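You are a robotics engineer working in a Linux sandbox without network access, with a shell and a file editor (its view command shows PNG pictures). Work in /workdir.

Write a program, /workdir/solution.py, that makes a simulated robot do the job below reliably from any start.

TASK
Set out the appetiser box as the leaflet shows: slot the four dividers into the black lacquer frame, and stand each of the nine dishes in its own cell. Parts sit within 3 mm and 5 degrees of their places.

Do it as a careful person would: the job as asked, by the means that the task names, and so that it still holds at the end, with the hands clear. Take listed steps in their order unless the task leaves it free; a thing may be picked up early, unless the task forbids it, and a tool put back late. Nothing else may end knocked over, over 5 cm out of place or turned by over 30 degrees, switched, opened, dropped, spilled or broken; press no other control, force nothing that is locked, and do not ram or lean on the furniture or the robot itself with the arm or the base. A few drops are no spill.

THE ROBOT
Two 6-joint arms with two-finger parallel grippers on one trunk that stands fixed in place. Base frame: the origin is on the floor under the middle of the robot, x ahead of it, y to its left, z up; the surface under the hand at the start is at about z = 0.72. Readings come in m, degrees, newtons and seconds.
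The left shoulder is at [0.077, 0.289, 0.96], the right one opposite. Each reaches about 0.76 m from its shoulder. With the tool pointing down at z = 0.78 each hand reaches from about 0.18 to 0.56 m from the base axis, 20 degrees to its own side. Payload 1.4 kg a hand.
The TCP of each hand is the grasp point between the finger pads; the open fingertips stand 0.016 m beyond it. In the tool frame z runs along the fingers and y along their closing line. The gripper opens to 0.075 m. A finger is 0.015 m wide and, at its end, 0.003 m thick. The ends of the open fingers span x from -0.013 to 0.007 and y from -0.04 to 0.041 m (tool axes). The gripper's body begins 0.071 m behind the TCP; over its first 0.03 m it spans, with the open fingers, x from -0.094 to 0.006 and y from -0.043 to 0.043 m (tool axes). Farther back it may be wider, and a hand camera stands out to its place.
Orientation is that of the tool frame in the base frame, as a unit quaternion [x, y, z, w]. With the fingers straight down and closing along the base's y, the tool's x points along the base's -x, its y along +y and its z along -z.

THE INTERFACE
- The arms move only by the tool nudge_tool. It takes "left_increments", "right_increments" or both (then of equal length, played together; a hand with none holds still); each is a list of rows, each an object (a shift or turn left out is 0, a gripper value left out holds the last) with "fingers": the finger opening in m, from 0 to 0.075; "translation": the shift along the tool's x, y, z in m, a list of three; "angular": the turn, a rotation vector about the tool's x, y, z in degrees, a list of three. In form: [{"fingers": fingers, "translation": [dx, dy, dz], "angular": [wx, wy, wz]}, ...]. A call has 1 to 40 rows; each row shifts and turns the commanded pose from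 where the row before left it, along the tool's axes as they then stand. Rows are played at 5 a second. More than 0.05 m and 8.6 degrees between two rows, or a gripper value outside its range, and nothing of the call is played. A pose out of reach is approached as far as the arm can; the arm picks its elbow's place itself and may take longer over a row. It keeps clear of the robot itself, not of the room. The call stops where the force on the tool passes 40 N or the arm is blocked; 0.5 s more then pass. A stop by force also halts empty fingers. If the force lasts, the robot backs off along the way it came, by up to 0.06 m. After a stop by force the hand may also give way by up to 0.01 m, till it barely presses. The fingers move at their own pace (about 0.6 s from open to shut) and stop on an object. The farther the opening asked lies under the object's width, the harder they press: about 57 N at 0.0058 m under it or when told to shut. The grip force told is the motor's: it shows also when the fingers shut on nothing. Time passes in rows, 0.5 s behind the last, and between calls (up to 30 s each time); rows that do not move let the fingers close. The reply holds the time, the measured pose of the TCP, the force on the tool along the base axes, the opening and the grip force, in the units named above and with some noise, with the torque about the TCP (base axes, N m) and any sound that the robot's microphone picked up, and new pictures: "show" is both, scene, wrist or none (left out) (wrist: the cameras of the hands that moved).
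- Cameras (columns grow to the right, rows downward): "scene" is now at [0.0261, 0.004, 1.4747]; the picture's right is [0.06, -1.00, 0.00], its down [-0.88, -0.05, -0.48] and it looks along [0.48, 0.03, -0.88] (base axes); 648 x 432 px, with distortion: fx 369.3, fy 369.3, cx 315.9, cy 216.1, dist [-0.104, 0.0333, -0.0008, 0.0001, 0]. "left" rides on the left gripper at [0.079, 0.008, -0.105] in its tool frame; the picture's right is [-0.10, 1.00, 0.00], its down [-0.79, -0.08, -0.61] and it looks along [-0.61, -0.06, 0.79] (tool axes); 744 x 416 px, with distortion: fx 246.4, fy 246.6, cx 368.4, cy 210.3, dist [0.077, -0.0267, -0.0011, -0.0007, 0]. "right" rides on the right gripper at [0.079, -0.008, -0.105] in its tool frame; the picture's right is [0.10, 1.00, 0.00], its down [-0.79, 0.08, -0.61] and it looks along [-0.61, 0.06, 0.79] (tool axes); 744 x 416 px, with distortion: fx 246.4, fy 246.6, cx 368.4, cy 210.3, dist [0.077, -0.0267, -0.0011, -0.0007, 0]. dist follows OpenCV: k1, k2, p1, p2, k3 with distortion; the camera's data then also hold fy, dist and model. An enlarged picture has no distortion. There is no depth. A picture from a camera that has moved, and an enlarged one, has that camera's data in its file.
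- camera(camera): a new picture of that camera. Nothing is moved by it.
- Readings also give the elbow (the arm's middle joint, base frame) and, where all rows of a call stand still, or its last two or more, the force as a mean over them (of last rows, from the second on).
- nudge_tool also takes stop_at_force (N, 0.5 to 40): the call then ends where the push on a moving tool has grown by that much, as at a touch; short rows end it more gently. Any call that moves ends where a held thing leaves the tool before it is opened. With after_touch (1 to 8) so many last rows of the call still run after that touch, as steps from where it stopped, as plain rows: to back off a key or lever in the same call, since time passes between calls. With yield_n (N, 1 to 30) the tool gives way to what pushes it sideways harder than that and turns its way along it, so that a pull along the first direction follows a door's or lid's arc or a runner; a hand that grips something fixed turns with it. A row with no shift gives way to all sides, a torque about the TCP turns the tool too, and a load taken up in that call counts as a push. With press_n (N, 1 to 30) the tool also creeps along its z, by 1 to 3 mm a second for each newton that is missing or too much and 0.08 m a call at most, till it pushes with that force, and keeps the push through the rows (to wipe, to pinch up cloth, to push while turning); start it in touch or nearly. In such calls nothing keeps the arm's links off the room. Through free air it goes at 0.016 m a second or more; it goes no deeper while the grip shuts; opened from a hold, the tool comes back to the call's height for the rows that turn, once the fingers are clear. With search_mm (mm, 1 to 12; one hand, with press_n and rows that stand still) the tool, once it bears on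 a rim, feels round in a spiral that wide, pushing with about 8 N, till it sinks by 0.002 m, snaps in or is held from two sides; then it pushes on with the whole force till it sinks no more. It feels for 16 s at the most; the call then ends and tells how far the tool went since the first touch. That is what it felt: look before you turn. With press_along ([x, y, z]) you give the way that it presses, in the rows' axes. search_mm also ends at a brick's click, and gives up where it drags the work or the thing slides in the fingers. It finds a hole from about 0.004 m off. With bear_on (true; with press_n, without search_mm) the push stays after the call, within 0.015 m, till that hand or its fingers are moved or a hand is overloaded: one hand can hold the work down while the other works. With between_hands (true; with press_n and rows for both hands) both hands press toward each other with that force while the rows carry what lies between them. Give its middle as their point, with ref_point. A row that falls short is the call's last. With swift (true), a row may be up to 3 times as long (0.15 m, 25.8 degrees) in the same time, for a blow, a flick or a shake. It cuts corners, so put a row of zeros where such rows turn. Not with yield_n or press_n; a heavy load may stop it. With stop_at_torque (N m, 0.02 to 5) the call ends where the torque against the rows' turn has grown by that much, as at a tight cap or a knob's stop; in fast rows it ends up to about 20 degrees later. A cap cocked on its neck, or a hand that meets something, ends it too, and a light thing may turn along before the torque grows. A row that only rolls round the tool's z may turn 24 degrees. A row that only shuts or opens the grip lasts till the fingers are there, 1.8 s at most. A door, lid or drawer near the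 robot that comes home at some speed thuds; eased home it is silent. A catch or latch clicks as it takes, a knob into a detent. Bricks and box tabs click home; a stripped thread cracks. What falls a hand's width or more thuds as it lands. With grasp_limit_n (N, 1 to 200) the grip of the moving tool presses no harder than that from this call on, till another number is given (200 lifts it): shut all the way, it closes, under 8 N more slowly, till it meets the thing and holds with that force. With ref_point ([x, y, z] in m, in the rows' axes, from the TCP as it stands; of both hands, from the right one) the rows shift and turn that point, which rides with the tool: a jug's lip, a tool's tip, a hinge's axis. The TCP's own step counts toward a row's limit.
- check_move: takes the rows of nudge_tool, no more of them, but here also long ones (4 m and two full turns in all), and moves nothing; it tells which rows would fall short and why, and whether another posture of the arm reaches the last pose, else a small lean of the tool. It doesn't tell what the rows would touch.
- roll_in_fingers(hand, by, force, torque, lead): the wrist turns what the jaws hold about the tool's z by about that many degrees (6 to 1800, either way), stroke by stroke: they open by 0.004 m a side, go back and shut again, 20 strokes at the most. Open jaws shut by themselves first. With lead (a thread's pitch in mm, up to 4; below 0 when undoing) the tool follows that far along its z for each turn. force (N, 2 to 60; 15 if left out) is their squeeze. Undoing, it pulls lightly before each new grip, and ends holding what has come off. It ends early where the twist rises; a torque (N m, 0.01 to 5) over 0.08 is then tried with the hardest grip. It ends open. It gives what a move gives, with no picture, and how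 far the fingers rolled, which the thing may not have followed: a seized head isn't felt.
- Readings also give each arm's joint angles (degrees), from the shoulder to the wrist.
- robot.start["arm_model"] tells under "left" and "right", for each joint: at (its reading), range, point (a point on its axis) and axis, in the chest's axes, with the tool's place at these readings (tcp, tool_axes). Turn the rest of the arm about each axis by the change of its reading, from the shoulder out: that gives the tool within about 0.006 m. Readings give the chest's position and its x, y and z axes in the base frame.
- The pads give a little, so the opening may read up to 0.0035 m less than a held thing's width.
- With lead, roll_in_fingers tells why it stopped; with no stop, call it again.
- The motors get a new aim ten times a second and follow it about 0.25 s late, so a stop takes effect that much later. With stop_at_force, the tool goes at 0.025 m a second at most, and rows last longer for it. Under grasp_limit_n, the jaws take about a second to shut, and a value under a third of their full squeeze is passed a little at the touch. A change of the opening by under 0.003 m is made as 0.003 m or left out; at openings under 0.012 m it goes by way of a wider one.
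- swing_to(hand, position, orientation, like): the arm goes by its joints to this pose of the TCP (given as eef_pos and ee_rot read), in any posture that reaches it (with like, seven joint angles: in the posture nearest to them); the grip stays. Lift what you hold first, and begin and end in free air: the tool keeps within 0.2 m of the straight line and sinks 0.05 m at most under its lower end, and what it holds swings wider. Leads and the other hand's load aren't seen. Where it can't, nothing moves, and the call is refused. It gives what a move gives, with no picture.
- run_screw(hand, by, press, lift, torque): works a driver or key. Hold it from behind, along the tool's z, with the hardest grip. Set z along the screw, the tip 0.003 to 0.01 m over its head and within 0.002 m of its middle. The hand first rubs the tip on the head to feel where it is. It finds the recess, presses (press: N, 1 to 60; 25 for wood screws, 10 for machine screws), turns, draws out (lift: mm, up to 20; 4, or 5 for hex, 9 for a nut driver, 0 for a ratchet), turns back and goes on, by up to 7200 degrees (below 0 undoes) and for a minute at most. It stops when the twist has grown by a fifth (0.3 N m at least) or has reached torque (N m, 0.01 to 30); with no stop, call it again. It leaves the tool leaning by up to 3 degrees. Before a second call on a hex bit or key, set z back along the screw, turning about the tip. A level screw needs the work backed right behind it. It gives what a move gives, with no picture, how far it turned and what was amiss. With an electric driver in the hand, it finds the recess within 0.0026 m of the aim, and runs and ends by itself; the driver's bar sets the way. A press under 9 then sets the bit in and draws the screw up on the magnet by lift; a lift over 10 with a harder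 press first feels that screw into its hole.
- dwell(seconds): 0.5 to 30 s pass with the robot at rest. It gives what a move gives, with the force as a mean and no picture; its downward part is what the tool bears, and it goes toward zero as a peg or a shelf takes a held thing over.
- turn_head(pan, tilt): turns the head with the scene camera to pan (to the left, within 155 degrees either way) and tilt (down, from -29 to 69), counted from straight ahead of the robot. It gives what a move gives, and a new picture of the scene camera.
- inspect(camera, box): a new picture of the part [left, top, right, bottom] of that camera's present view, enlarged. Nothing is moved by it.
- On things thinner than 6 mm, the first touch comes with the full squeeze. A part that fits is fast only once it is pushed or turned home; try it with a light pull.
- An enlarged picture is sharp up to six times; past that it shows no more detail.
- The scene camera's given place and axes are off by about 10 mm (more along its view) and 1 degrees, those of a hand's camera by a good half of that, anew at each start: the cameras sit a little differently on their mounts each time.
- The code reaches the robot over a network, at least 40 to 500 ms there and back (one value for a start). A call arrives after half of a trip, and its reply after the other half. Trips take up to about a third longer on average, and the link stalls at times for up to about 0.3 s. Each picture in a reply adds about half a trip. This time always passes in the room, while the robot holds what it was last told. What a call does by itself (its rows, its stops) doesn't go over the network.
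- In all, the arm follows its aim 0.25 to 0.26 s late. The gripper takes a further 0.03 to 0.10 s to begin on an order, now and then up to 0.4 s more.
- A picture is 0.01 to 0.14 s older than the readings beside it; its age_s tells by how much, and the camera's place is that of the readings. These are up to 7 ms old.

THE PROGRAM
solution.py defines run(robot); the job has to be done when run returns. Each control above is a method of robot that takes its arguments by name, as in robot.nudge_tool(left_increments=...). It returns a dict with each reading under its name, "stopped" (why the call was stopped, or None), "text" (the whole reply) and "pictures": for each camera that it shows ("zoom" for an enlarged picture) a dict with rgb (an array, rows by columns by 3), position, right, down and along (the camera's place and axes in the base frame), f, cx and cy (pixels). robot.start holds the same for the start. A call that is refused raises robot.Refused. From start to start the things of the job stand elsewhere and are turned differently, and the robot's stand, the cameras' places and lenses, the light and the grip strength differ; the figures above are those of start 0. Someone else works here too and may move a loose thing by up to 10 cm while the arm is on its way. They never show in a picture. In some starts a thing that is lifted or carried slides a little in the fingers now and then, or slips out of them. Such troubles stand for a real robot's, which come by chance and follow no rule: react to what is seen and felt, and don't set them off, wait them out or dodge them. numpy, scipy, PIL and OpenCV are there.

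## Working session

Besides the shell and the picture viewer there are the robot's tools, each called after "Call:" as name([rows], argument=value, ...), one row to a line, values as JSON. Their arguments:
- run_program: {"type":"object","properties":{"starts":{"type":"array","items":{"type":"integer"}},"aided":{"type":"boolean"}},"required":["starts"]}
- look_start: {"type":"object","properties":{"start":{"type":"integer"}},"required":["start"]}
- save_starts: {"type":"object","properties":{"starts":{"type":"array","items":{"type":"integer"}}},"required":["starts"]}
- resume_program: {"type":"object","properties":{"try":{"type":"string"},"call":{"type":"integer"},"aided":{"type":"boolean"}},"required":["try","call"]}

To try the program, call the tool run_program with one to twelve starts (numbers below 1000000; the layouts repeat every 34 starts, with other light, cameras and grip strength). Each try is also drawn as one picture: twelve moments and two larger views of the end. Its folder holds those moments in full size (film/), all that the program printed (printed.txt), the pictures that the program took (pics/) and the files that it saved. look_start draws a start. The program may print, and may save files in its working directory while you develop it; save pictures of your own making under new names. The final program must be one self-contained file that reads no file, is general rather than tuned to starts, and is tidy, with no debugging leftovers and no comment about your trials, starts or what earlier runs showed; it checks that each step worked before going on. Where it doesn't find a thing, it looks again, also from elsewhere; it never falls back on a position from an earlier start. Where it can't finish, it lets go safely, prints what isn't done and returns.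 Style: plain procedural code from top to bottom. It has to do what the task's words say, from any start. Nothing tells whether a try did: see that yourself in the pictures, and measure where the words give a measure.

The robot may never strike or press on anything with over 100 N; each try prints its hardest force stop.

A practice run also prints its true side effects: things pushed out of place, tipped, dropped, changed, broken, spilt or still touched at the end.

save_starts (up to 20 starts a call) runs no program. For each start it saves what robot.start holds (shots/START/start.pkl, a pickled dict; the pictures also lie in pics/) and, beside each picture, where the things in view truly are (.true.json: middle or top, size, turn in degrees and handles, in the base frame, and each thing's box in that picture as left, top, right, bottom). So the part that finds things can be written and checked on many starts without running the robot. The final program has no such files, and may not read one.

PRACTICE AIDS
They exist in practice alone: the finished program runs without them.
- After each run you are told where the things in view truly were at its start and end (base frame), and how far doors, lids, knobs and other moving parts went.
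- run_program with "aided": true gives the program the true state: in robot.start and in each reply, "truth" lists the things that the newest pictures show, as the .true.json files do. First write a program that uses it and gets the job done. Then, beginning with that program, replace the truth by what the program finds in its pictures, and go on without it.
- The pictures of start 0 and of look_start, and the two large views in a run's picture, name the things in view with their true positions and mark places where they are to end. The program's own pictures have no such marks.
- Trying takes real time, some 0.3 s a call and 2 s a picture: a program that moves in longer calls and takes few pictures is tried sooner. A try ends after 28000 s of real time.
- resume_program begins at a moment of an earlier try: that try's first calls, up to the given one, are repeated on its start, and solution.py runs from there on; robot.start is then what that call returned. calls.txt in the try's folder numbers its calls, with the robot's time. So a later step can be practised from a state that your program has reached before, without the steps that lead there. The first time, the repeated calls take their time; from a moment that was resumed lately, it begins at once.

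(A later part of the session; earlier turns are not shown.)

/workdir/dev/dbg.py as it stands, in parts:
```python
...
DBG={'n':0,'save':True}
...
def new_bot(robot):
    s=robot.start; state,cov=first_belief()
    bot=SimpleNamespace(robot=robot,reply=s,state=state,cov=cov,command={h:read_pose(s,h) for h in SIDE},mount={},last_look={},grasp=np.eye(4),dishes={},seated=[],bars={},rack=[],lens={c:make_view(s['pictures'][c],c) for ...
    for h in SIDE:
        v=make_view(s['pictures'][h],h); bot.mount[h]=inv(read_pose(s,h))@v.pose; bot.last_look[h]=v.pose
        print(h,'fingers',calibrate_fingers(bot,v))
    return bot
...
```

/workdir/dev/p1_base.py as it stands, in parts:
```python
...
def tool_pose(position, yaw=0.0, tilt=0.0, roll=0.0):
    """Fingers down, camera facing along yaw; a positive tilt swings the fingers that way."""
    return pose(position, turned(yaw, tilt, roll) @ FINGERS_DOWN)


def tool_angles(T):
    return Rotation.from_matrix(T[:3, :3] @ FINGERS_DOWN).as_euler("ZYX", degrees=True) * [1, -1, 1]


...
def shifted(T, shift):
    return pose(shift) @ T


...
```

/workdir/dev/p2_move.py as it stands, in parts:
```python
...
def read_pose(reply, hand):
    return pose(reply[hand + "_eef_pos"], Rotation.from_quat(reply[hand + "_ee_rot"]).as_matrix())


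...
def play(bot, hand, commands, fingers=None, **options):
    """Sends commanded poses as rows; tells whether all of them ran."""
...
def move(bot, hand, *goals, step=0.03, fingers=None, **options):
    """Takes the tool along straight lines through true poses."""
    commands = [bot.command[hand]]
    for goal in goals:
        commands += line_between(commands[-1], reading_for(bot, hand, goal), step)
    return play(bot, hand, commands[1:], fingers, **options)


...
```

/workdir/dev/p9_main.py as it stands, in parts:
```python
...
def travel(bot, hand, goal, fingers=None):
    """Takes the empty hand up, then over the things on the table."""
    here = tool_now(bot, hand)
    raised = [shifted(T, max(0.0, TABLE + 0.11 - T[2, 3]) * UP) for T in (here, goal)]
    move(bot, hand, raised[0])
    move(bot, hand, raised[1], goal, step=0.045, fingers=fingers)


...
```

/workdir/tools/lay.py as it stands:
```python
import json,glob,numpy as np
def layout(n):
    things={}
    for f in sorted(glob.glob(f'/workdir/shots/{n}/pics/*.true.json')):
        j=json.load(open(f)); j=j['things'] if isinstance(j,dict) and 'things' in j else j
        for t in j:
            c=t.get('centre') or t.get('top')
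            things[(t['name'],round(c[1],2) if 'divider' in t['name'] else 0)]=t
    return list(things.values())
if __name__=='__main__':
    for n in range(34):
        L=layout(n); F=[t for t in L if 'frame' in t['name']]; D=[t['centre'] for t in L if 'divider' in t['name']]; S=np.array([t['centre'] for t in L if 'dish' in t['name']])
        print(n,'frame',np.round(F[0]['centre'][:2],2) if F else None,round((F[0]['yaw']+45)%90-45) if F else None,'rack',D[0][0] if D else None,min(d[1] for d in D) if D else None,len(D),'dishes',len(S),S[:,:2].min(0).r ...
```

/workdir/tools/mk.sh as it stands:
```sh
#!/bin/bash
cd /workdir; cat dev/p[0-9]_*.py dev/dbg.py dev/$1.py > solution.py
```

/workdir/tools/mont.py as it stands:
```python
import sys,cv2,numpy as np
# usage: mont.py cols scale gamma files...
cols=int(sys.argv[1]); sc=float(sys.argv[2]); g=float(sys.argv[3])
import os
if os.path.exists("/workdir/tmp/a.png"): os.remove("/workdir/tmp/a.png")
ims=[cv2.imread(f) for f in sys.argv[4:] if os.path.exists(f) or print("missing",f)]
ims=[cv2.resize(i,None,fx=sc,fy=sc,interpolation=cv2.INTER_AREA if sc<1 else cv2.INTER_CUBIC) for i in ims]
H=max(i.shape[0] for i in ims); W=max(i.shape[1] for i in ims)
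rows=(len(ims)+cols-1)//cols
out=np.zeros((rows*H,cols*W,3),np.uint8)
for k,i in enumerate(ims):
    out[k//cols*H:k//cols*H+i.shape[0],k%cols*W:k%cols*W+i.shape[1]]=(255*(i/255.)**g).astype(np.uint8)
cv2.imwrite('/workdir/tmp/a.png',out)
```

Call:
run_program(starts=[34,42,53,59,37,36], aided=true)

```text
start 34: the program ran to its end; ended at 685 s after 333 calls; force stops 0; side effects: hb low0 is still touched; picture: runs/021_start34/film.png
truly, at the start (base frame, m): lacquer frame middle [0.568, 0.118, 0.735], turned -61.0 degrees; red divider middle [0.44, 0.448, 0.735], turned 0.0 degrees; pale divider middle [0.44, 0.396, 0.735], turned 0.0 degrees; red divider middle [0.44, 0.344, 0.735], turned 0.0 degrees; pale divider middle [0.44, 0.292, 0.735], turned 0.0 degrees; edamame dish middle [0.352, 0.022, 0.742], turned 22.0 degrees; tofu dish middle [0.521, -0.239, 0.742], turned 68.0 degrees; pumpkin dish middle [0.528, -0.114, 0.742], turned 108.0 degrees; black bean dish middle [0.702, -0.133, 0.742], turned -114.0 degrees; radish dish middle [0.349, -0.197, 0.742], turned 91.0 degrees; roe dish middle [0.553, -0.362, 0.742], turned -81.0 degrees; omelette dish middle [0.36, 0.1, 0.742], turned 174.0 degrees; cucumber dish middle [0.264, -0.071, 0.742], turned 132.0 degrees; plum dish middle [0.419, -0.106, 0.742], turned 139.0 degrees; sushi boat leaflet middle [0.43, 0.891, 0.873], turned 180.0 degrees
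truly, at the end (base frame, m): lacquer frame middle [0.452, -0.011, 0.735], turned -89.0 degrees; red divider middle [0.41, -0.007, 0.782], turned -89.0 degrees; pale divider middle [0.44, 0.396, 0.735], turned 0.0 degrees; red divider middle [0.489, -0.01, 0.739], turned -89.0 degrees; pale divider middle [0.44, 0.292, 0.735], turned 0.0 degrees; edamame dish middle [0.431, -0.244, 0.742], turned 20.0 degrees; tofu dish middle [0.521, -0.239, 0.742], turned 68.0 degrees; pumpkin dish middle [0.47, -0.326, 0.742], turned 82.0 degrees; black bean dish middle [0.702, -0.133, 0.742], turned -114.0 degrees; radish dish middle [0.349, -0.197, 0.742], turned 91.0 degrees; omelette dish middle [0.337, 0.193, 0.742], turned -172.0 degrees; cucumber dish middle [0.264, -0.071, 0.742], turned 132.0 degrees; plum dish middle [0.391, -0.325, 0.742], turned 106.0 degrees; appetiser leaflet middle [0.847, 0.14, 0.853], turned -88.0 degrees
0.51 -0.26] [True, False] [-3.0, 0.4, 0.3]
   [184] frame_l found=206 share=0.91 surprise=0.8/0.7
   [185] frame_r found=356 share=0.78 surprise=0.3/0.2
   [186] held_bar_r found=61 share=0.81 surprise=0.1/0.0
   bar [-0.5  -1.19 11.38  0.37  2.42  0.34] held [ 0.5   0.02 -4.81  0.21 -0.54 -0.26] [True, False] [-2.6, 1.1, 0.8]
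   [187] frame_l found=205 share=0.91 surprise=0.4/0.3
   [188] frame_r found=359 share=0.79 surprise=0.3/0.2
   [189] held_bar_r found=60 share=0.81 surprise=0.5/0.1
   bar [-0.57 -1.02 11.51  0.    2.26  0.66] held [ 0.5   0.01 -4.71  0.21 -0.72 -0.26] [True, False] [0.2, -1.3, 0.8]
   [190] frame_l found=200 share=0.90 surprise=0.6/0.2
   [191] frame_r found=358 share=0.79 surprise=0.2/0.1
   [192] held_bar_r found=61 share=0.81 surprise=0.7/0.1
   bar [-0.29 -0.68  9.21  0.07  2.52  0.93] held [ 0.5   0.01 -4.72  0.21 -1.   -0.26] [True, False] [-3.0, 0.6, 0.5]
TROUBLE the red divider won't go into its grooves
                                                                                                                                                                                                                                                                                                                                                                                                                                                                                                                                                                                                                                                                                                                                                                                                                                                                                                                                                                                                                                                                                                                                                                                                                                                                                                                                                                                                                                                                                                                                                            
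1 ["the red divider won't go into its grooves"]

start 42: the program ran to its end; ended at 472 s after 254 calls; force stops 0; side effects: hb low0 is still touched; picture: runs/021_start42/film.png
truly, at the start (base frame, m): lacquer frame middle [0.619, 0.015, 0.735], turned -97.0 degrees; red divider middle [0.54, 0.348, 0.735], turned 0.0 degrees; pale divider middle [0.54, 0.296, 0.735], turned 0.0 degrees; red divider middle [0.54, 0.244, 0.735], turned 0.0 degrees; pale divider middle [0.54, 0.192, 0.735], turned 0.0 degrees; edamame dish middle [0.428, -0.224, 0.742], turned -77.0 degrees; tofu dish middle [0.559, -0.346, 0.742], turned -109.0 degrees; pumpkin dish middle [0.39, -0.046, 0.742], turned -87.0 degrees; black bean dish middle [0.679, -0.183, 0.742], turned 135.0 degrees; radish dish middle [0.456, -0.432, 0.742], turned -44.0 degrees; roe dish middle [0.783, -0.203, 0.742], turned 144.0 degrees; omelette dish middle [0.657, -0.342, 0.742], turned -178.0 degrees; cucumber dish middle [0.358, -0.132, 0.742], turned -113.0 degrees; plum dish middle [0.747, -0.386, 0.742], turned 47.0 degrees; sushi boat leaflet middle [0.53, 0.791, 0.873], turned 180.0 degrees
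truly, at the end (base frame, m): lacquer frame middle [0.443, -0.027, 0.735], turned -92.0 degrees; red divider middle [0.405, -0.025, 0.817], turned -93.0 degrees; pale divider middle [0.54, 0.296, 0.735], turned 0.0 degrees; red divider middle [0.48, -0.028, 0.739], turned -92.0 degrees; pale divider middle [0.54, 0.192, 0.735], turned 0.0 degrees; edamame dish middle [0.428, -0.224, 0.742], turned -77.0 degrees; tofu dish middle [0.559, -0.346, 0.742], turned -109.0 degrees; pumpkin dish middle [0.518, -0.225, 0.742], turned -115.0 degrees; black bean dish middle [0.679, -0.183, 0.742], turned 135.0 degrees; radish dish middle [0.456, -0.432, 0.742], turned -44.0 degrees; roe dish middle [0.783, -0.203, 0.742], turned 144.0 degrees; omelette dish middle [0.657, -0.342, 0.742], turned -178.0 degrees; cucumber dish middle [0.376, -0.301, 0.742], turned -142.0 degrees; plum dish middle [0.747, -0.386, 0.742], turned 47.0 degrees
False] [0.7, -0.5, 0.3]
   [139] frame_l found=308 share=0.89 surprise=0.9/0.7
   [140] frame_r found=365 share=0.80 surprise=0.2/0.1
   [141] held_bar_r found=72 share=0.94 surprise=0.9/0.3
   bar [-2.09  1.3  27.31 -0.49  0.1  -0.59] held [-11.69  -0.03  -5.54   0.05   0.38  -0.11] [True, False] [-2.4, 2.9, 0.4]
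   [142] frame_l found=312 share=0.90 surprise=1.0/0.6
   [143] frame_r found=365 share=0.80 surprise=0.2/0.1
   [144] held_bar_r found=71 share=0.92 surprise=0.8/0.2
   bar [-3.02  0.12 28.99 -0.77 -0.5  -0.19] held [-11.68  -0.03  -5.71   0.05   0.66  -0.11] [True, False] [-1.7, 0.7, -0.1]
   [145] frame_l found=315 share=0.89 surprise=1.2/0.5
   [146] frame_r found=367 share=0.80 surprise=0.2/0.1
   [147] held_bar_r found=71 share=0.92 surprise=1.3/0.4
   bar [-2.23  0.13 31.73 -0.44  0.05 -0.4 ] held [-11.67  -0.03  -6.17   0.05   0.42  -0.11] [True, False] [-2.5, 2.4, 0.9]
TROUBLE the red divider won't go into its grooves
                                                                                                                                                                                                                                                                                                                                                                                                                                                                                                                                                                                                                                                                                                                                                                                                                                                                                                                                                                                                                                                                                                                                                                                                                                                                                                                                                                                                                                                                                                                                                            
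1 ["the red divider won't go into its grooves"]

start 53: the program ran to its end; ended at 371 s after 185 calls; force stops 0; side effects: hb low1 is still touched; picture: runs/021_start53/film.png
truly, at the start (base frame, m): lacquer frame middle [0.497, 0.116, 0.735], turned -111.0 degrees; red divider middle [0.54, 0.448, 0.735], turned 0.0 degrees; pale divider middle [0.54, 0.396, 0.735], turned 0.0 degrees; red divider middle [0.54, 0.344, 0.735], turned 0.0 degrees; pale divider middle [0.54, 0.292, 0.735], turned 0.0 degrees; edamame dish middle [0.475, -0.262, 0.742], turned -176.0 degrees; tofu dish middle [0.47, -0.117, 0.742], turned 147.0 degrees; pumpkin dish middle [0.733, -0.037, 0.742], turned -134.0 degrees; black bean dish middle [0.513, -0.402, 0.742], turned 148.0 degrees; radish dish middle [0.663, -0.305, 0.742], turned -23.0 degrees; roe dish middle [0.587, -0.188, 0.742], turned -167.0 degrees; omelette dish middle [0.383, -0.238, 0.742], turned -45.0 degrees; cucumber dish middle [0.62, -0.105, 0.742], turned 85.0 degrees; plum dish middle [0.382, -0.151, 0.742], turned 65.0 degrees; lantern leaflet middle [0.48, -0.711, 0.873], turned 0.0 degrees
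truly, at the end (base frame, m): lacquer frame middle [0.435, -0.024, 0.735], turned -92.0 degrees; red divider middle [0.54, 0.448, 0.735], turned 0.0 degrees; pale divider middle [0.54, 0.396, 0.735], turned 0.0 degrees; red divider middle [0.479, -0.027, 0.805], turned -92.0 degrees; pale divider middle [0.54, 0.292, 0.735], turned 0.0 degrees; edamame dish middle [0.475, -0.262, 0.742], turned -176.0 degrees; tofu dish middle [0.421, -0.316, 0.742], turned 120.0 degrees; pumpkin dish middle [0.733, -0.037, 0.742], turned -134.0 degrees; radish dish middle [0.663, -0.305, 0.742], turned -23.0 degrees; roe dish middle [0.587, -0.188, 0.742], turned -167.0 degrees; omelette dish middle [0.383, -0.238, 0.742], turned -45.0 degrees; cucumber dish middle [0.62, -0.105, 0.742], turned 85.0 degrees; plum dish middle [0.379, -0.396, 0.742], turned 23.0 degrees; appetiser leaflet middle [0.915, 0.101, 0.853], turned -94.0 degrees
19] [True, False] [1.4, 0.2, 1.3]
   [91] frame_l found=265 share=0.81 surprise=1.3/0.7
   [92] frame_r found=377 share=0.97 surprise=0.6/0.2
   [93] held_bar_r found=80 share=0.95 surprise=1.2/0.3
   bar [ 4.93  1.   18.57 -0.16 10.24 -0.33] held [-12.93   0.19   5.9   -0.26  -2.92  -0.19] [True, False] [-1.8, 1.2, 0.4]
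   [94] frame_l found=257 share=0.77 surprise=0.4/0.4
   [95] frame_r found=370 share=0.95 surprise=0.6/0.3
   [96] held_bar_r found=78 share=0.94 surprise=0.9/0.2
   bar [ 5.04  2.   16.84  0.15 10.4  -0.21] held [-12.92   0.19   5.52  -0.26  -2.88  -0.19] [True, False] [-3.6, 0.7, 0.3]
   [97] frame_l found=254 share=0.77 surprise=0.5/0.2
   [98] frame_r found=372 share=0.96 surprise=0.6/0.2
   [99] held_bar_r found=79 share=0.95 surprise=0.7/0.2
   bar [ 5.    1.73 16.19 -0.03 10.61 -0.24] held [-12.92   0.19   5.23  -0.26  -2.93  -0.2 ] [True, False] [-3.7, 1.8, 1.0]
TROUBLE the red divider won't go into its grooves
                                                                                                                                                                                                                                                                                                                                                                                                                                                                                                                                                                                                                                                                                                                                                                                                                                                                                                                                                                                                                                                                                                                                                                                                                                                                                                                                                                                                                                                                                                                                                            
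0 ["the red divider won't go into its grooves"]

start 59: the program crashed; ended at 553 s after 320 calls; force stops 0; side effects: none; picture: runs/021_start59/film.png
truly, at the start (base frame, m): lacquer frame middle [0.616, 0.119, 0.735], turned 92.0 degrees; red divider middle [0.49, 0.498, 0.735], turned 0.0 degrees; pale divider middle [0.49, 0.446, 0.735], turned 0.0 degrees; red divider middle [0.49, 0.394, 0.735], turned 0.0 degrees; pale divider middle [0.49, 0.342, 0.735], turned 0.0 degrees; edamame dish middle [0.645, -0.301, 0.742], turned 8.0 degrees; tofu dish middle [0.736, -0.123, 0.742], turned -20.0 degrees; pumpkin dish middle [0.381, 0.253, 0.742], turned 154.0 degrees; black bean dish middle [0.446, -0.022, 0.742], turned 78.0 degrees; radish dish middle [0.306, -0.252, 0.742], turned -28.0 degrees; roe dish middle [0.6, -0.127, 0.742], turned 103.0 degrees; omelette dish middle [0.329, -0.056, 0.742], turned 2.0 degrees; cucumber dish middle [0.34, 0.073, 0.742], turned -176.0 degrees; plum dish middle [0.55, -0.321, 0.742], turned -80.0 degrees; lantern leaflet middle [0.43, -0.661, 0.873], turned 0.0 degrees
truly, at the end (base frame, m): lacquer frame middle [0.376, -0.01, 0.735], turned 90.0 degrees; red divider middle [0.339, -0.011, 0.739], turned -90.0 degrees; pale divider middle [0.49, 0.446, 0.735], turned 0.0 degrees; red divider middle [0.413, -0.01, 0.739], turned -90.0 degrees; pale divider middle [0.376, 0.027, 0.739], turned 0.0 degrees; edamame dish middle [0.45, 0.063, 0.75], turned 36.0 degrees; tofu dish middle [0.736, -0.123, 0.742], turned -20.0 degrees; pumpkin dish middle [0.381, 0.253, 0.742], turned 154.0 degrees; black bean dish middle [0.517, -0.182, 0.742], turned 57.0 degrees; radish dish middle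 [0.306, -0.252, 0.742], turned -28.0 degrees; roe dish middle [0.6, -0.127, 0.742], turned 103.0 degrees; omelette dish middle [0.397, -0.2, 0.742], turned -23.0 degrees; cucumber dish middle [0.397, -0.284, 0.742], turned 133.0 degrees; plum dish middle [0.55, -0.321, 0.742], turned -80.0 degrees; lantern leaflet middle [0.43, -0.661, 0.873], turned 0.0 degrees
nding_dish_r found=93 share=0.78 surprise=1.4/1.4
   set edamame right namespace(spot=array([0.4514, 0.0662]), tilt=30, take_yaw=-0.14883901324891927, put_yaw=43.101324159690755)
   [111] standing_dish_r found=4 share=0.03 surprise=0.9/0.9
TROUBLE the edamame dish has gone from under the hand
   [112] frame_s found=941 share=0.76 surprise=2.5/2.4
== edamame 9 [ 0.3789 -0.0075  0.0083]
   [113] standing_dish_r found=92 share=0.77 surprise=0.6/0.6
   set edamame right None
   aside edamame right namespace(spot=array([ 0.52, -0.4 ]), tilt=50, take_yaw=16.031257629768437, put_yaw=-12.26477372789237)
   [114] standing_dish_r found=73 share=0.61 surprise=0.8/0.8
   close [-6.67  0.57 39.46 -0.   49.63  0.36]
   [115] frame_s found=936 share=0.75 surprise=2.1/2.1
== edamame 9 [ 0.3789 -0.0075  0.0082]
   [116] standing_dish_r found=112 share=0.93 surprise=1.2/1.2
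   set edamame right namespace(spot=array([0.4517, 0.0664]), tilt=20, take_yaw=-12.134628511516379, put_yaw=43.09065796304663)
   [117] standing_dish_r found=86 share=0.72 surprise=0.7/0.7
   [118] standing_dish_r found=83 share=0.69 surprise=0.4/0.4
   close [-1.14 -0.96 40.99  0.   19.64  0.04]
   [119] frame_r found=173 share=0.80 surprise=2.7/2.4
   [120] held_dish_r found=60 share=0.74 surprise=3.4/1.3
   miss [  4.65  -0.41 -32.65] held [-2.26  0.27 -2.85  0.1  -0.22 -0.  ]
   [121] frame_r found=166 share=0.76 surprise=0.4/0.3
   [122] held_dish_r found=63 share=0.78 surprise=1.0/0.3
   miss [ 1.27  1.73 -4.28] held [-1.91  0.21 -2.72  0.04 -0.1  -0.  ]
   [123] frame_r found=167 share=0.78 surprise=0.8/0.8
   [124] held_dish_r found=56 share=0.69 surprise=0.8/0.2
   miss [-0.47  0.43 -3.69] held [-2.06  0.18 -3.02  0.06 -0.27 -0.  ]
   [125] frame_r found=180 share=0.84 surprise=0.7/0.3
   [126] standing_dish_r found=91 share=0.76 surprise=4.1/4.1
   stands True [-1.1  -1.89  0.  ]
   [127] frame_s found=911 share=0.77 surprise=1.8/1.8
   [128] standing_dish_s found=111 share=0.93 surprise=1.9/1.9
   HEAD [1.23 0.19 0.  ]
Traceback (most recent call last):
  File "solution.py", line 1346, in run
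    m=dish_miss(bot,last); print('   TRUE',*true_miss(bot,last)); log.append(round(m*1000,1))
                                            ^^^^^^^^^
NameError: name 'true_miss' is not defined

start 37: the program crashed; ended at 547 s after 302 calls; force stops 0; side effects: none; picture: runs/021_start37/film.png
truly, at the start (base frame, m): lacquer frame middle [0.356, 0.024, 0.735], turned -15.0 degrees; red divider middle [0.39, 0.348, 0.735], turned 0.0 degrees; pale divider middle [0.39, 0.296, 0.735], turned 0.0 degrees; red divider middle [0.39, 0.244, 0.735], turned 0.0 degrees; pale divider middle [0.39, 0.192, 0.735], turned 0.0 degrees; edamame dish middle [0.575, -0.078, 0.742], turned -57.0 degrees; tofu dish middle [0.676, -0.253, 0.742], turned 12.0 degrees; pumpkin dish middle [0.529, -0.478, 0.742], turned 59.0 degrees; black bean dish middle [0.39, -0.291, 0.742], turned 86.0 degrees; radish dish middle [0.28, -0.164, 0.742], turned -99.0 degrees; roe dish middle [0.471, -0.197, 0.742], turned -113.0 degrees; omelette dish middle [0.4, -0.428, 0.742], turned 102.0 degrees; cucumber dish middle [0.572, -0.301, 0.742], turned 122.0 degrees; plum dish middle [0.285, -0.364, 0.742], turned -103.0 degrees; lantern leaflet middle [0.33, -0.811, 0.873], turned 0.0 degrees
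truly, at the end (base frame, m): lacquer frame middle [0.369, 0.007, 0.735], turned -3.0 degrees; red divider middle [0.333, 0.009, 0.739], turned -93.0 degrees; pale divider middle [0.39, 0.296, 0.735], turned 0.0 degrees; red divider middle [0.406, 0.005, 0.739], turned -93.0 degrees; pale divider middle [0.371, 0.044, 0.739], turned -3.0 degrees; edamame dish middle [0.446, 0.077, 0.75], turned -36.0 degrees; tofu dish middle [0.676, -0.253, 0.742], turned 12.0 degrees; pumpkin dish middle [0.529, -0.478, 0.742], turned 59.0 degrees; black bean dish middle [0.39, -0.291, 0.742], turned 86.0 degrees; radish dish middle [0.28, -0.164, 0.742], turned -99.0 degrees; roe dish middle [0.471, -0.197, 0.742], turned -113.0 degrees; omelette dish middle [0.4, -0.428, 0.742], turned 102.0 degrees; cucumber dish middle [0.572, -0.301, 0.742], turned 122.0 degrees; plum dish middle [0.285, -0.364, 0.742], turned -103.0 degrees; sushi boat leaflet middle [0.38, 0.791, 0.873], turned 180.0 degrees; lantern leaflet middle [0.33, -0.811, 0.873], turned 0.0 degrees
.9/0.5
   [152] frame_r found=373 share=0.66 surprise=1.1/0.9
   [153] held_bar_r found=89 share=0.94 surprise=0.5/0.1
   bar [ 0.12 -0.16 11.31  0.14  0.71  0.15] held [ 5.29 -0.16 -3.14 -0.12 -2.18  0.  ] [True, False] [1.3, -0.6, -0.4]
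   [154] frame_l found=204 share=0.74 surprise=0.7/0.6
   [155] frame_r found=399 share=0.72 surprise=1.1/1.0
   [156] held_bar_r found=94 share=1.00 surprise=0.3/0.1
   bar [ 0.82 -0.51 -0.13  0.17  0.06  0.39] held [ 5.3  -0.16 -3.26 -0.12 -2.22  0.  ] [True, False] [-3.7, 2.8, 7.9]
   [157] frame_s found=911 share=0.73 surprise=0.8/0.3
== edamame 9 [ 0.3695  0.0089 -0.0482]
   [158] standing_dish_r found=107 share=0.89 surprise=3.1/3.1
   set edamame right namespace(spot=array([0.4463, 0.0786]), tilt=25, take_yaw=23.71717615488938, put_yaw=44.424365256970226)
   [159] standing_dish_r found=89 share=0.74 surprise=1.2/1.2
   [160] standing_dish_r found=85 share=0.71 surprise=0.5/0.5
   close [-0.44 -1.6  39.16 -0.   24.89 -0.25]
   [161] frame_r found=164 share=0.91 surprise=1.8/1.1
   [162] held_dish_r found=44 share=0.57 surprise=2.5/0.9
   miss [  1.9    0.22 -31.66] held [-2.08  0.23 -1.41  0.06 -0.57 -0.  ]
   [163] frame_r found=113 share=0.61 surprise=0.7/0.6
   [164] held_dish_r found=55 share=0.71 surprise=1.0/0.5
   miss [-0.12  3.22 -3.23] held [-2.38  0.08 -1.42  0.07 -0.66 -0.  ]
   [165] frame_r found=128 share=0.70 surprise=1.3/0.6
   [166] held_dish_r found=49 share=0.63 surprise=0.7/0.2
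   miss [-1.64  1.56 -3.15] held [-2.31  0.11 -1.18  0.07 -0.83 -0.  ]
   [167] frame_r found=126 share=0.70 surprise=0.6/0.3
   [168] held_dish_r found=51 share=0.65 surprise=1.0/0.4
   miss [-0.5   0.07 -3.55] held [-2.62  0.04 -1.37  0.06 -0.86 -0.  ]
   [169] frame_r found=155 share=0.90 surprise=0.8/0.5
   [170] standing_dish_r found=103 share=0.86 surprise=3.1/3.1
   stands True [-1.32  0.3   0.  ]
   [171] frame_s found=891 share=0.74 surprise=0.5/0.2
   [172] standing_dish_s found=101 share=0.84 surprise=3.0/3.0
   HEAD [-0.47  1.35  0.  ]
Traceback (most recent call last):
  File "solution.py", line 1346, in run
    m=dish_miss(bot,last); print('   TRUE',*true_miss(bot,last)); log.append(round(m*1000,1))
                                            ^^^^^^^^^
NameError: name 'true_miss' is not defined

start 36: the program ran to its end; ended at 275 s after 126 calls; force stops 0; side effects: hb low1 is still touched; picture: runs/021_start36/film.png
truly, at the start (base frame, m): lacquer frame middle [0.45, -0.031, 0.735], turned -86.0 degrees; red divider middle [0.39, 0.298, 0.735], turned 0.0 degrees; pale divider middle [0.39, 0.246, 0.735], turned 0.0 degrees; red divider middle [0.39, 0.194, 0.735], turned 0.0 degrees; pale divider middle [0.39, 0.142, 0.735], turned 0.0 degrees; edamame dish middle [0.608, -0.342, 0.742], turned 167.0 degrees; tofu dish middle [0.505, -0.355, 0.742], turned 154.0 degrees; pumpkin dish middle [0.486, -0.21, 0.742], turned 71.0 degrees; black bean dish middle [0.386, -0.283, 0.742], turned 103.0 degrees; radish dish middle [0.342, -0.37, 0.742], turned 106.0 degrees; roe dish middle [0.247, -0.154, 0.742], turned 110.0 degrees; omelette dish middle [0.231, -0.393, 0.742], turned 145.0 degrees; cucumber dish middle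 [0.257, -0.299, 0.742], turned -105.0 degrees; plum dish middle [0.336, -0.498, 0.742], turned -51.0 degrees
truly, at the end (base frame, m): lacquer frame middle [0.45, -0.031, 0.735], turned -86.0 degrees; red divider middle [0.39, 0.298, 0.735], turned 0.0 degrees; pale divider middle [0.39, 0.246, 0.735], turned 0.0 degrees; red divider middle [0.487, -0.033, 0.801], turned -86.0 degrees; pale divider middle [0.39, 0.142, 0.735], turned 0.0 degrees; edamame dish middle [0.608, -0.342, 0.742], turned 167.0 degrees; pumpkin dish middle [0.486, -0.21, 0.742], turned 71.0 degrees; black bean dish middle [0.386, -0.283, 0.742], turned 103.0 degrees; radish dish middle [0.342, -0.37, 0.742], turned 106.0 degrees; roe dish middle [0.247, -0.154, 0.742], turned 110.0 degrees; omelette dish middle [0.231, -0.393, 0.742], turned 145.0 degrees; cucumber dish middle [0.257, -0.299, 0.742], turned -105.0 degrees; plum dish middle [0.336, -0.498, 0.742], turned -51.0 degrees; appetiser leaflet middle [0.727, -0.024, 0.853], turned -94.0 degrees
 0.29 -3.77  0.24] [True, False] [-2.9, 2.1, -0.5]
   [73] frame_l found=322 share=0.92 surprise=1.3/0.6
   [74] frame_r found=331 share=0.86 surprise=0.2/0.2
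   [75] held_bar_r found=70 share=0.86 surprise=0.9/0.2
   bar [ 7.22 -2.05 15.22  0.27 10.21  0.1 ] held [-0.76 -0.08 -0.21  0.29 -3.77  0.24] [True, False] [-4.6, 2.4, 0.1]
   [76] frame_l found=321 share=0.92 surprise=0.3/0.2
   [77] frame_r found=333 share=0.87 surprise=0.2/0.2
   [78] held_bar_r found=70 share=0.88 surprise=0.4/0.1
   bar [ 4.32 -0.05 15.58  0.04 10.16  0.28] held [-0.75 -0.08 -0.35  0.29 -3.73  0.25] [True, False] [-3.5, 2.0, 0.0]
   [79] frame_l found=323 share=0.92 surprise=0.3/0.1
   [80] frame_r found=334 share=0.87 surprise=0.2/0.2
   [81] held_bar_r found=70 share=0.86 surprise=0.6/0.1
   bar [ 5.57  0.14 14.2  -0.25 10.39  0.19] held [-0.75 -0.08 -0.56  0.29 -3.89  0.25] [True, False] [-3.1, 1.8, -0.7]
TROUBLE the red divider won't go into its grooves
                                                                                                                                                                                                                                                                                                                                                                                                                                                                                                                                                                                                                                                                                                                                                                                                                                                                                                                                                                                                                                                                                                                                                                                                                                                                                                                                                                                                                                                                                                                                                            
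0 ["the red divider won't go into its grooves"]
```

```bash
cd /workdir && cat > tools/bars.sh <<'EOF'
#!/bin/bash
# compact insertion trace
grep -E "^   bar|^== bar|TROUBLE|lag" $1/printed.txt | python3 -c "
import sys,re
for l in sys.stdin:
    if l.startswith('   bar'):
        g=[[float(x) for x in re.findall(r'-?\d+\.?\d*',t)] for t in re.findall(r'\[([^\]]*)\]',l)]
        print(' '.join(f'{v:.1f}' for v in g[0][:5]),'|',f'{g[1][0]:.0f} {g[1][2]:.0f} {g[1][4]:.1f}','|',' '.join(f'{v:.0f}' for v in g[3]),'air' if 'True, True' in l else '')
    else: print(l.strip())
"
EOF
chmod +x tools/bars.sh; for s in 36 53; do echo "--- $s"; tools/bars.sh runs/021_start$s | head -14; done; echo --- 42; tools/bars.sh runs/021_start42 | head -32; echo --- 34;  tools/bars.sh runs/021_start34 | head -36
```

```text
--- 36
== bar ('red', -90, 0.03667) [ 0.4439 -0.0282  0.0678]
9.4 0.7 36.5 0.6 9.7 | -2 1 0.2 | -1 0 1 air
9.0 0.3 17.1 0.5 9.6 | -2 0 0.4 | 0 1 1 
1.0 -0.5 15.3 -0.2 10.4 | -2 0 0.4 | -2 -0 -0 
0.3 0.1 14.4 -0.1 1.7 | -2 -0 -0.1 | -6 2 0 
0.2 0.4 14.5 -0.3 1.5 | -2 -0 -0.9 | -4 2 1 
0.3 0.3 15.4 -0.2 1.1 | -2 -0 -1.3 | -4 2 0 
12.4 -1.5 37.0 0.2 9.8 | -2 1 -1.4 | -2 1 2 air
11.9 -1.2 18.7 0.2 9.6 | -1 0 -1.3 | -3 1 0 
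0.9 -1.1 16.2 0.3 10.2 | -1 -0 -1.3 | -2 0 -1 
-0.1 0.3 17.2 -0.2 1.0 | -1 -0 -1.5 | -2 1 -0 
0.1 0.2 14.5 -0.2 1.1 | -1 -0 -1.9 | -3 2 1 
2.1 -0.0 16.1 -0.1 2.1 | -1 -0 -3.4 | -4 3 -0 
15.1 -1.7 36.9 0.1 10.4 | -1 1 -3.9 | -2 2 0 air
--- 53
lag [-2.04 -5.62  0.12] [2.3, 2.4, -0.2]
== bar ('red', -90, 0.03667) [ 0.4362 -0.0221  0.002 ]
23.5 2.6 39.1 0.6 11.1 | -11 1 -1.8 | 0 0 1 air
10.8 -3.2 18.8 0.2 7.3 | -12 4 0.7 | -1 -1 0 
0.4 -0.8 16.5 0.1 10.6 | -13 4 1.0 | -4 1 0 
-1.1 -1.6 14.0 0.3 1.8 | -13 4 0.2 | -5 3 0 
-1.2 -1.6 16.4 -0.1 0.9 | -13 4 -0.1 | 1 0 1 
-1.4 -1.7 18.3 0.1 0.1 | -13 4 0.1 | -1 -1 -0 
10.5 0.3 39.8 0.1 9.5 | -13 6 0.1 | 0 -1 1 air
9.3 0.1 19.4 0.1 9.6 | -13 6 0.1 | 0 -2 1 
3.9 -0.2 20.1 0.0 10.9 | -13 6 0.2 | -2 -0 1 
3.6 1.4 19.4 0.1 10.7 | -13 6 0.1 | -1 -1 0 
0.0 -1.6 18.1 0.3 10.1 | -13 5 0.2 | -5 2 0 
-1.3 -1.9 16.1 0.5 1.3 | -13 5 -0.7 | -4 2 0 
--- 42
lag [-11.67  -1.    -2.3 ] [7.0, 0.2, 4.3]
== bar ('red', -90, 0.03667) [ 0.4429 -0.0259  0.0005]
10.7 0.8 34.7 0.3 9.5 | -2 5 0.8 | -2 2 1 air
9.5 -0.9 15.5 -0.2 9.5 | -2 4 0.9 | -0 -0 1 
1.8 -0.0 13.8 -0.4 10.6 | -2 4 0.9 | -2 -0 -0 
0.8 0.4 11.7 0.1 3.4 | -2 3 -0.9 | -4 3 -0 
0.6 -2.2 13.6 -0.7 3.4 | -2 3 -4.0 | -3 2 -0 
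-0.2 -2.2 11.1 -0.4 0.8 | -2 4 -4.0 | 2 -3 -1 
-0.1 -2.0 5.5 -0.1 -0.1 | -2 4 -4.2 | -3 2 10 
-0.4 -1.9 5.8 -0.0 -0.4 | -2 4 -4.9 | -4 3 14 
11.7 -2.0 32.9 0.0 9.9 | -3 9 -5.0 | -0 -1 0 air
9.9 -1.6 14.0 0.1 9.3 | -3 10 -4.6 | 1 -2 1 
1.9 -1.3 15.9 -0.1 11.1 | -3 9 -5.0 | -3 1 1 
0.1 -1.5 13.0 0.1 2.1 | -3 8 -5.9 | -4 3 -0 
-0.2 -1.6 13.5 -0.2 0.7 | -3 8 -6.1 | -4 2 0 
0.2 -1.6 3.5 -0.1 -0.2 | -3 7 -6.1 | -3 3 5 
== bar ('red', -90, -0.03667) [ 0.4422 -0.0218 -0.0013]
17.6 -0.4 41.0 -0.1 8.2 | -12 -5 1.0 | -1 -0 1 air
10.1 0.0 15.6 -0.0 9.1 | -12 -4 1.0 | 1 0 1 
0.7 -0.9 15.0 0.1 9.9 | -12 -5 1.1 | -0 1 -1 
-0.2 -0.2 14.8 -0.1 1.4 | -12 -5 0.4 | 1 -0 0 
-0.1 -0.1 16.6 -0.3 0.5 | -12 -5 0.4 | -2 2 0 
-0.3 -0.3 17.7 -0.4 0.6 | -12 -5 0.2 | -2 2 1 
9.9 -0.6 41.5 -0.4 9.2 | -12 -4 0.4 | -0 -0 2 air
8.2 -0.8 20.6 -0.1 9.3 | -12 -5 0.6 | -2 1 0 
-0.7 -0.6 21.0 -0.0 9.8 | -12 -5 0.7 | -2 1 1 
-0.5 -0.7 19.1 -0.5 1.0 | -12 -5 0.6 | -3 2 2 
-0.2 -0.6 20.4 -0.7 1.0 | -12 -6 0.1 | -1 2 1 
-0.6 -0.5 22.6 -0.2 0.4 | -12 -6 0.1 | -2 1 0 
9.2 -2.3 43.0 -0.3 9.6 | -12 -4 -0.1 | 0 0 1 air
9.2 -0.4 24.9 -0.1 9.2 | -12 -5 0.3 | 1 -1 1 
-1.1 -0.7 25.5 0.0 9.8 | -12 -5 0.3 | -2 1 -1 
--- 34
lag [-5.93  0.7  -3.09] [4.1, -3.3, 3.7]
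== bar ('red', -90, 0.03667) [ 0.4382 -0.0054  0.0209]
10.4 -2.1 37.1 0.6 9.0 | -1 1 0.6 | 0 -0 1 air
8.1 -0.9 17.4 -0.0 9.3 | -1 0 0.9 | 1 -1 0 
0.8 0.1 16.3 0.1 10.4 | -1 -1 1.1 | -4 0 1 
-0.1 0.3 12.4 -0.1 1.7 | -1 -1 0.8 | 2 -2 -0 
0.2 0.3 12.8 0.0 2.4 | -1 -1 -0.7 | 4 -3 -0 
-0.1 0.7 14.2 -0.2 1.6 | -1 -1 -1.4 | -4 1 1 
7.1 -2.9 34.2 0.7 9.8 | -1 0 -1.8 | -1 -1 1 air
6.9 -1.7 17.5 0.7 9.4 | -1 -0 -1.5 | -3 2 0 
0.8 -0.1 16.8 -0.0 10.5 | -1 -1 -1.7 | -4 2 0 
-0.1 0.3 14.4 -0.2 1.6 | -1 -1 -2.1 | -4 2 -0 
-0.2 0.0 14.4 -0.1 1.5 | -1 -1 -2.5 | -4 2 -0 
-0.3 -0.0 13.3 -0.1 1.4 | -1 -2 -2.8 | -4 2 0 
9.6 -1.3 33.7 0.1 10.6 | -0 2 -3.4 | 1 0 -0 air
7.1 -1.5 17.7 0.3 10.0 | -0 1 -2.9 | -0 1 0 
0.9 -0.7 14.6 0.1 10.7 | -0 -1 -2.9 | -1 0 -1 
-0.2 -0.3 13.2 -0.1 1.9 | -0 -1 -3.4 | 1 -2 1 
-0.7 -0.2 14.6 0.1 1.1 | -0 -1 -3.4 | -4 3 1 
-0.4 -0.3 12.1 -0.1 2.0 | -0 -1 -4.2 | -4 2 0 
8.0 -4.7 33.6 0.3 10.4 | -1 1 -4.7 | 0 -0 0 air
7.7 -4.0 17.8 0.2 10.1 | -1 0 -4.4 | 0 -0 -1 
0.8 -0.3 15.4 -0.2 10.8 | -0 -0 -4.2 | -4 2 1 
-0.0 -0.3 12.6 0.2 3.1 | -0 -1 -5.5 | -5 2 1 
0.4 -0.0 9.9 -0.2 2.0 | -0 -1 -6.2 | 4 -2 -0 
0.3 0.3 2.5 -0.1 -0.0 | -0 -1 -5.8 | -3 2 4 
== bar ('red', -90, -0.03667) [ 0.4398 -0.0048  0.0265]
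7.2 -5.1 35.0 0.7 10.4 | 0 -1 -0.1 | -2 1 2 air
8.4 -4.3 16.9 0.2 10.0 | 0 -2 0.1 | 2 0 2 
4.8 -2.9 15.4 -0.1 11.7 | 0 -3 0.2 | -2 -1 -0 
0.1 -0.9 17.7 0.2 11.2 | 0 -4 0.3 | -2 1 1 
-0.5 -1.4 15.0 0.1 2.0 | 0 -4 -0.2 | -2 1 0 
-0.4 -1.0 13.8 -0.1 1.6 | 0 -4 -0.5 | -2 2 1 
-0.4 -0.9 13.1 -0.1 1.6 | 0 -4 -0.5 | -2 2 1 
7.7 -5.1 36.1 0.4 9.7 | -0 -3 -0.4 | -0 -0 1 air
7.5 -4.1 17.3 0.6 9.8 | 0 -4 0.1 | -1 1 0 
```

```bash
cd /workdir && tail -12 runs/021_start42/calls.txt | cut -c1-260; ls runs/021_start42/pics | tail -5; python3 tools/mont.py 2 1 1 runs/021_start42/d147_held_bar_r0.jpg runs/021_start42/d145_frame_l0.jpg runs/021_start34/d192_held_bar_r0.jpg runs/021_start34/d190_frame_l0.jpg
```

```text
243 438.9 s inspect
244 440.7 s nudge_tool
245 448.9 s nudge_tool
246 449.0 s camera
247 449.5 s inspect
248 458.3 s nudge_tool
249 458.4 s camera
250 458.9 s inspect
251 467.8 s nudge_tool
252 467.9 s camera
253 468.4 s inspect
254 471.8 s nudge_tool
287_zoom.png
289_left.json
289_left.png
290_zoom.json
290_zoom.png
```

View /workdir/tmp/a.png

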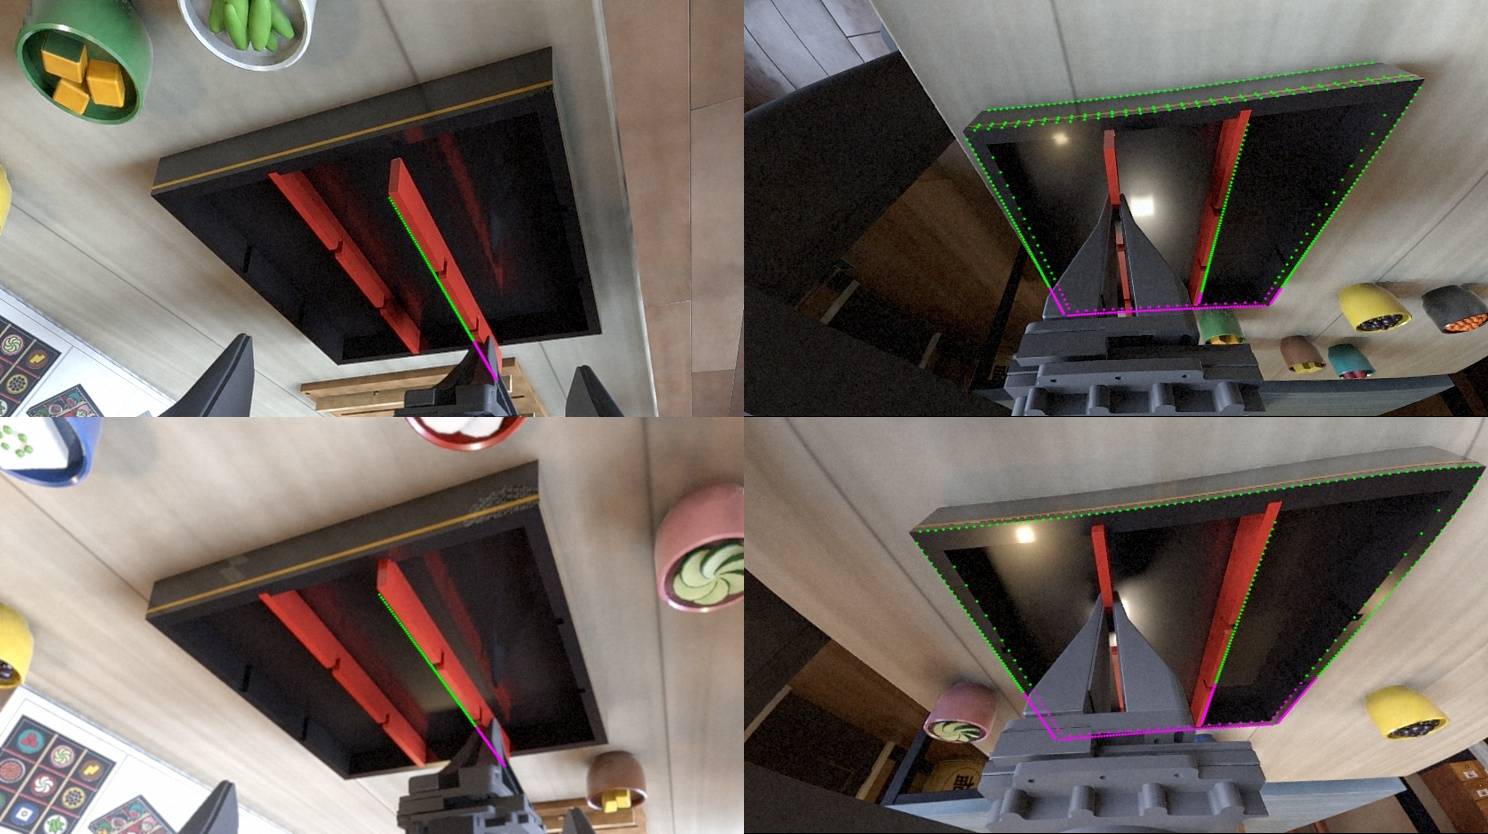

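```bash
cd /workdir && cat >> dev/dbg.py <<'EOF'
EOF
tail -c 300 dev/dbg.py; python3 - <<'EOF'
p='/workdir/dev/dbg.py'; s=open(p).read()
print('true_miss' in s, s.endswith('\n'))
EOF
cat > dev/e11.py <<'EOF'
def run(robot):
    DBG['save']=False; DBG['say']=0
    bot=new_bot(robot); h='left'
    def lag(tag):
        T=read_pose(bot.reply,h); C=bot.command[h]
        print(f"{tag:12s} lag={((T[:3,3]-C[:3,3])*1000).round(1)} {(tool_angles(T)-tool_angles(C)).round(1)} F={bot.reply[h+'_ft_force']} {bot.reply['stopped'] or ''}")
    home=np.array([0.33,0.17,0.80])
    def ref(tag):
        move(bot,h,tool_pose(home+[0,0,0.04],-90,10)); move(bot,h,tool_pose(home,-90,10),step=0.01); lag(tag)
    travel(bot,h,tool_pose(home,-90,10),0.0)
    ref('ref'); ref('ref')
    for k in range(3):
        play(bot,h,[shifted(bot.command[h],[0,0,-0.00004*i]) for i in range(1,39)]); lag('tiny z')
    ref('ref')
    for k in range(4):
        move(bot,h,*[tool_pose(home-[0,0,0.0001*i],-90+2*np.sin(i/37*4*np.pi),10-0.1*i) for i in range(38)]); lag('wiggle')
    ref('ref')
    print(bot.reply['text'])
    for z in (0.74,0.732,0.726,0.726,0.726):
        move(bot,h,tool_pose([0.33,0.17,z],-90,10),step=0.005); lag('down %.3f'%z)
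    print(bot.reply['text'])
    ref('ref')
    move(bot,h,tool_pose([0.33,0.17,0.73],-90,10),step=0.005); lag('down')
    for k in range(3):
        move(bot,h,*[tool_pose([0.33,0.17,0.73],-90+2*np.sin(i/37*4*np.pi),10) for i in range(38)]); lag('wiggle')
    ref('ref')
    print(' '*1500)
EOF
tools/mk.sh e11; python3 tools/lay.py | sed -n 1p
```

```text
(0,8,-8)):
        move(bot,h,tool_pose(c+[0,0,0.10]-turned(yaw+y)@[0.06,0,0],yaw+y,t,ro))
        v=look(bot,h); calibrate_fingers(bot,v); see_frame(bot,[v])
    return bot,r
def debug_value(k,v): DBG[k]=v

def true_of(bot,name):
    r=bot.robot.camera(camera='scene'); t=truth(r,name)
    return t
False True
0 frame [0.57 0.12] 29 rack 0.44 0.292 4 dishes 9 [ 0.26 -0.36] [0.7 0.1]
```

Call:
run_program(starts=[42])

```text
start 42: the program ran to its end; ended at 114 s after 30 calls; force stops 0; side effects: none; picture: runs/022_start42/film.png
truly, at the start (base frame, m): lacquer frame middle [0.619, 0.015, 0.735], turned -97.0 degrees; red divider middle [0.54, 0.348, 0.735], turned 0.0 degrees; pale divider middle [0.54, 0.296, 0.735], turned 0.0 degrees; red divider middle [0.54, 0.244, 0.735], turned 0.0 degrees; pale divider middle [0.54, 0.192, 0.735], turned 0.0 degrees; edamame dish middle [0.428, -0.224, 0.742], turned -77.0 degrees; tofu dish middle [0.559, -0.346, 0.742], turned -109.0 degrees; pumpkin dish middle [0.39, -0.046, 0.742], turned -87.0 degrees; black bean dish middle [0.679, -0.183, 0.742], turned 135.0 degrees; radish dish middle [0.456, -0.432, 0.742], turned -44.0 degrees; roe dish middle [0.783, -0.203, 0.742], turned 144.0 degrees; omelette dish middle [0.657, -0.342, 0.742], turned -178.0 degrees; cucumber dish middle [0.358, -0.132, 0.742], turned -113.0 degrees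; plum dish middle [0.747, -0.386, 0.742], turned 47.0 degrees; sushi boat leaflet middle [0.53, 0.791, 0.873], turned 180.0 degrees
truly, at the end (base frame, m): lacquer frame middle [0.619, 0.015, 0.735], turned -97.0 degrees; red divider middle [0.54, 0.348, 0.735], turned 0.0 degrees; pale divider middle [0.54, 0.296, 0.735], turned 0.0 degrees; red divider middle [0.54, 0.244, 0.735], turned 0.0 degrees; pale divider middle [0.54, 0.192, 0.735], turned 0.0 degrees; edamame dish middle [0.428, -0.224, 0.742], turned -77.0 degrees; tofu dish middle [0.559, -0.346, 0.742], turned -109.0 degrees; pumpkin dish middle [0.39, -0.046, 0.742], turned -87.0 degrees; black bean dish middle [0.679, -0.183, 0.742], turned 135.0 degrees; radish dish middle [0.456, -0.432, 0.742], turned -44.0 degrees; roe dish middle [0.783, -0.203, 0.742], turned 144.0 degrees; omelette dish middle [0.657, -0.342, 0.742], turned -178.0 degrees; cucumber dish middle [0.358, -0.132, 0.742], turned -113.0 degrees; plum dish middle [0.747, -0.386, 0.742], turned 47.0 degrees
lbow: [0.196, 0.2259, 1.1872]
right_eef_pos: [0.3294, -0.2174, 0.9604]
right_ee_rot: [-0.002, 1.0, 0.003, 0.0]
right_ft_force: [0.5, 0.4, -0.2]
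right_mean force: [0.31, 0.24, 0.22]
right_ft_torque: [-0.01, -0.01, 0.03]
right_width: 0.075
right_finger_force: 0.1
right_joint angles: [14.7, 11.4, 0.0, 96.4, 72.1, 89.7, 14.5]
right_elbow: [0.13, -0.282, 1.219]
left joints allow a turn about the tool's z of: [50.0, -190.0]
chest position: [-0.0002, -0.0002, 0.9601]
chest axes: [[1.0, 0.0, 0.0002], [0.0, 1.0, 0.0001], [-0.0002, -0.0001, 1.0]]
head pan, tilt: [-10.0, 54.6]
ref          lag=[-0.6 -2.3  6.7] [-0.3 -0.3  0.4] F=[-0.1, 0.2, 2.5] 
down         lag=[-0.2 -0.8  6.3] [ 0.1 -0.4  0.3] F=[0.3, -0.3, 11.1] 
wiggle       lag=[ 0.1 -0.3  6.7] [-0.4 -0.3  0.2] F=[2.0, -0.7, 5.0] 
wiggle       lag=[ 0.1 -0.4  6.4] [-0.5 -0.4  0. ] F=[0.0, -1.4, 7.5] 
wiggle       lag=[-0.1 -0.8  6.5] [-0.4 -0.3  0.1] F=[-0.5, 0.8, 2.4] 
ref          lag=[ 0.8 -1.8  5. ] [-0.3 -0.3  0.2] F=[0.2, 0.1, 0.6]
```

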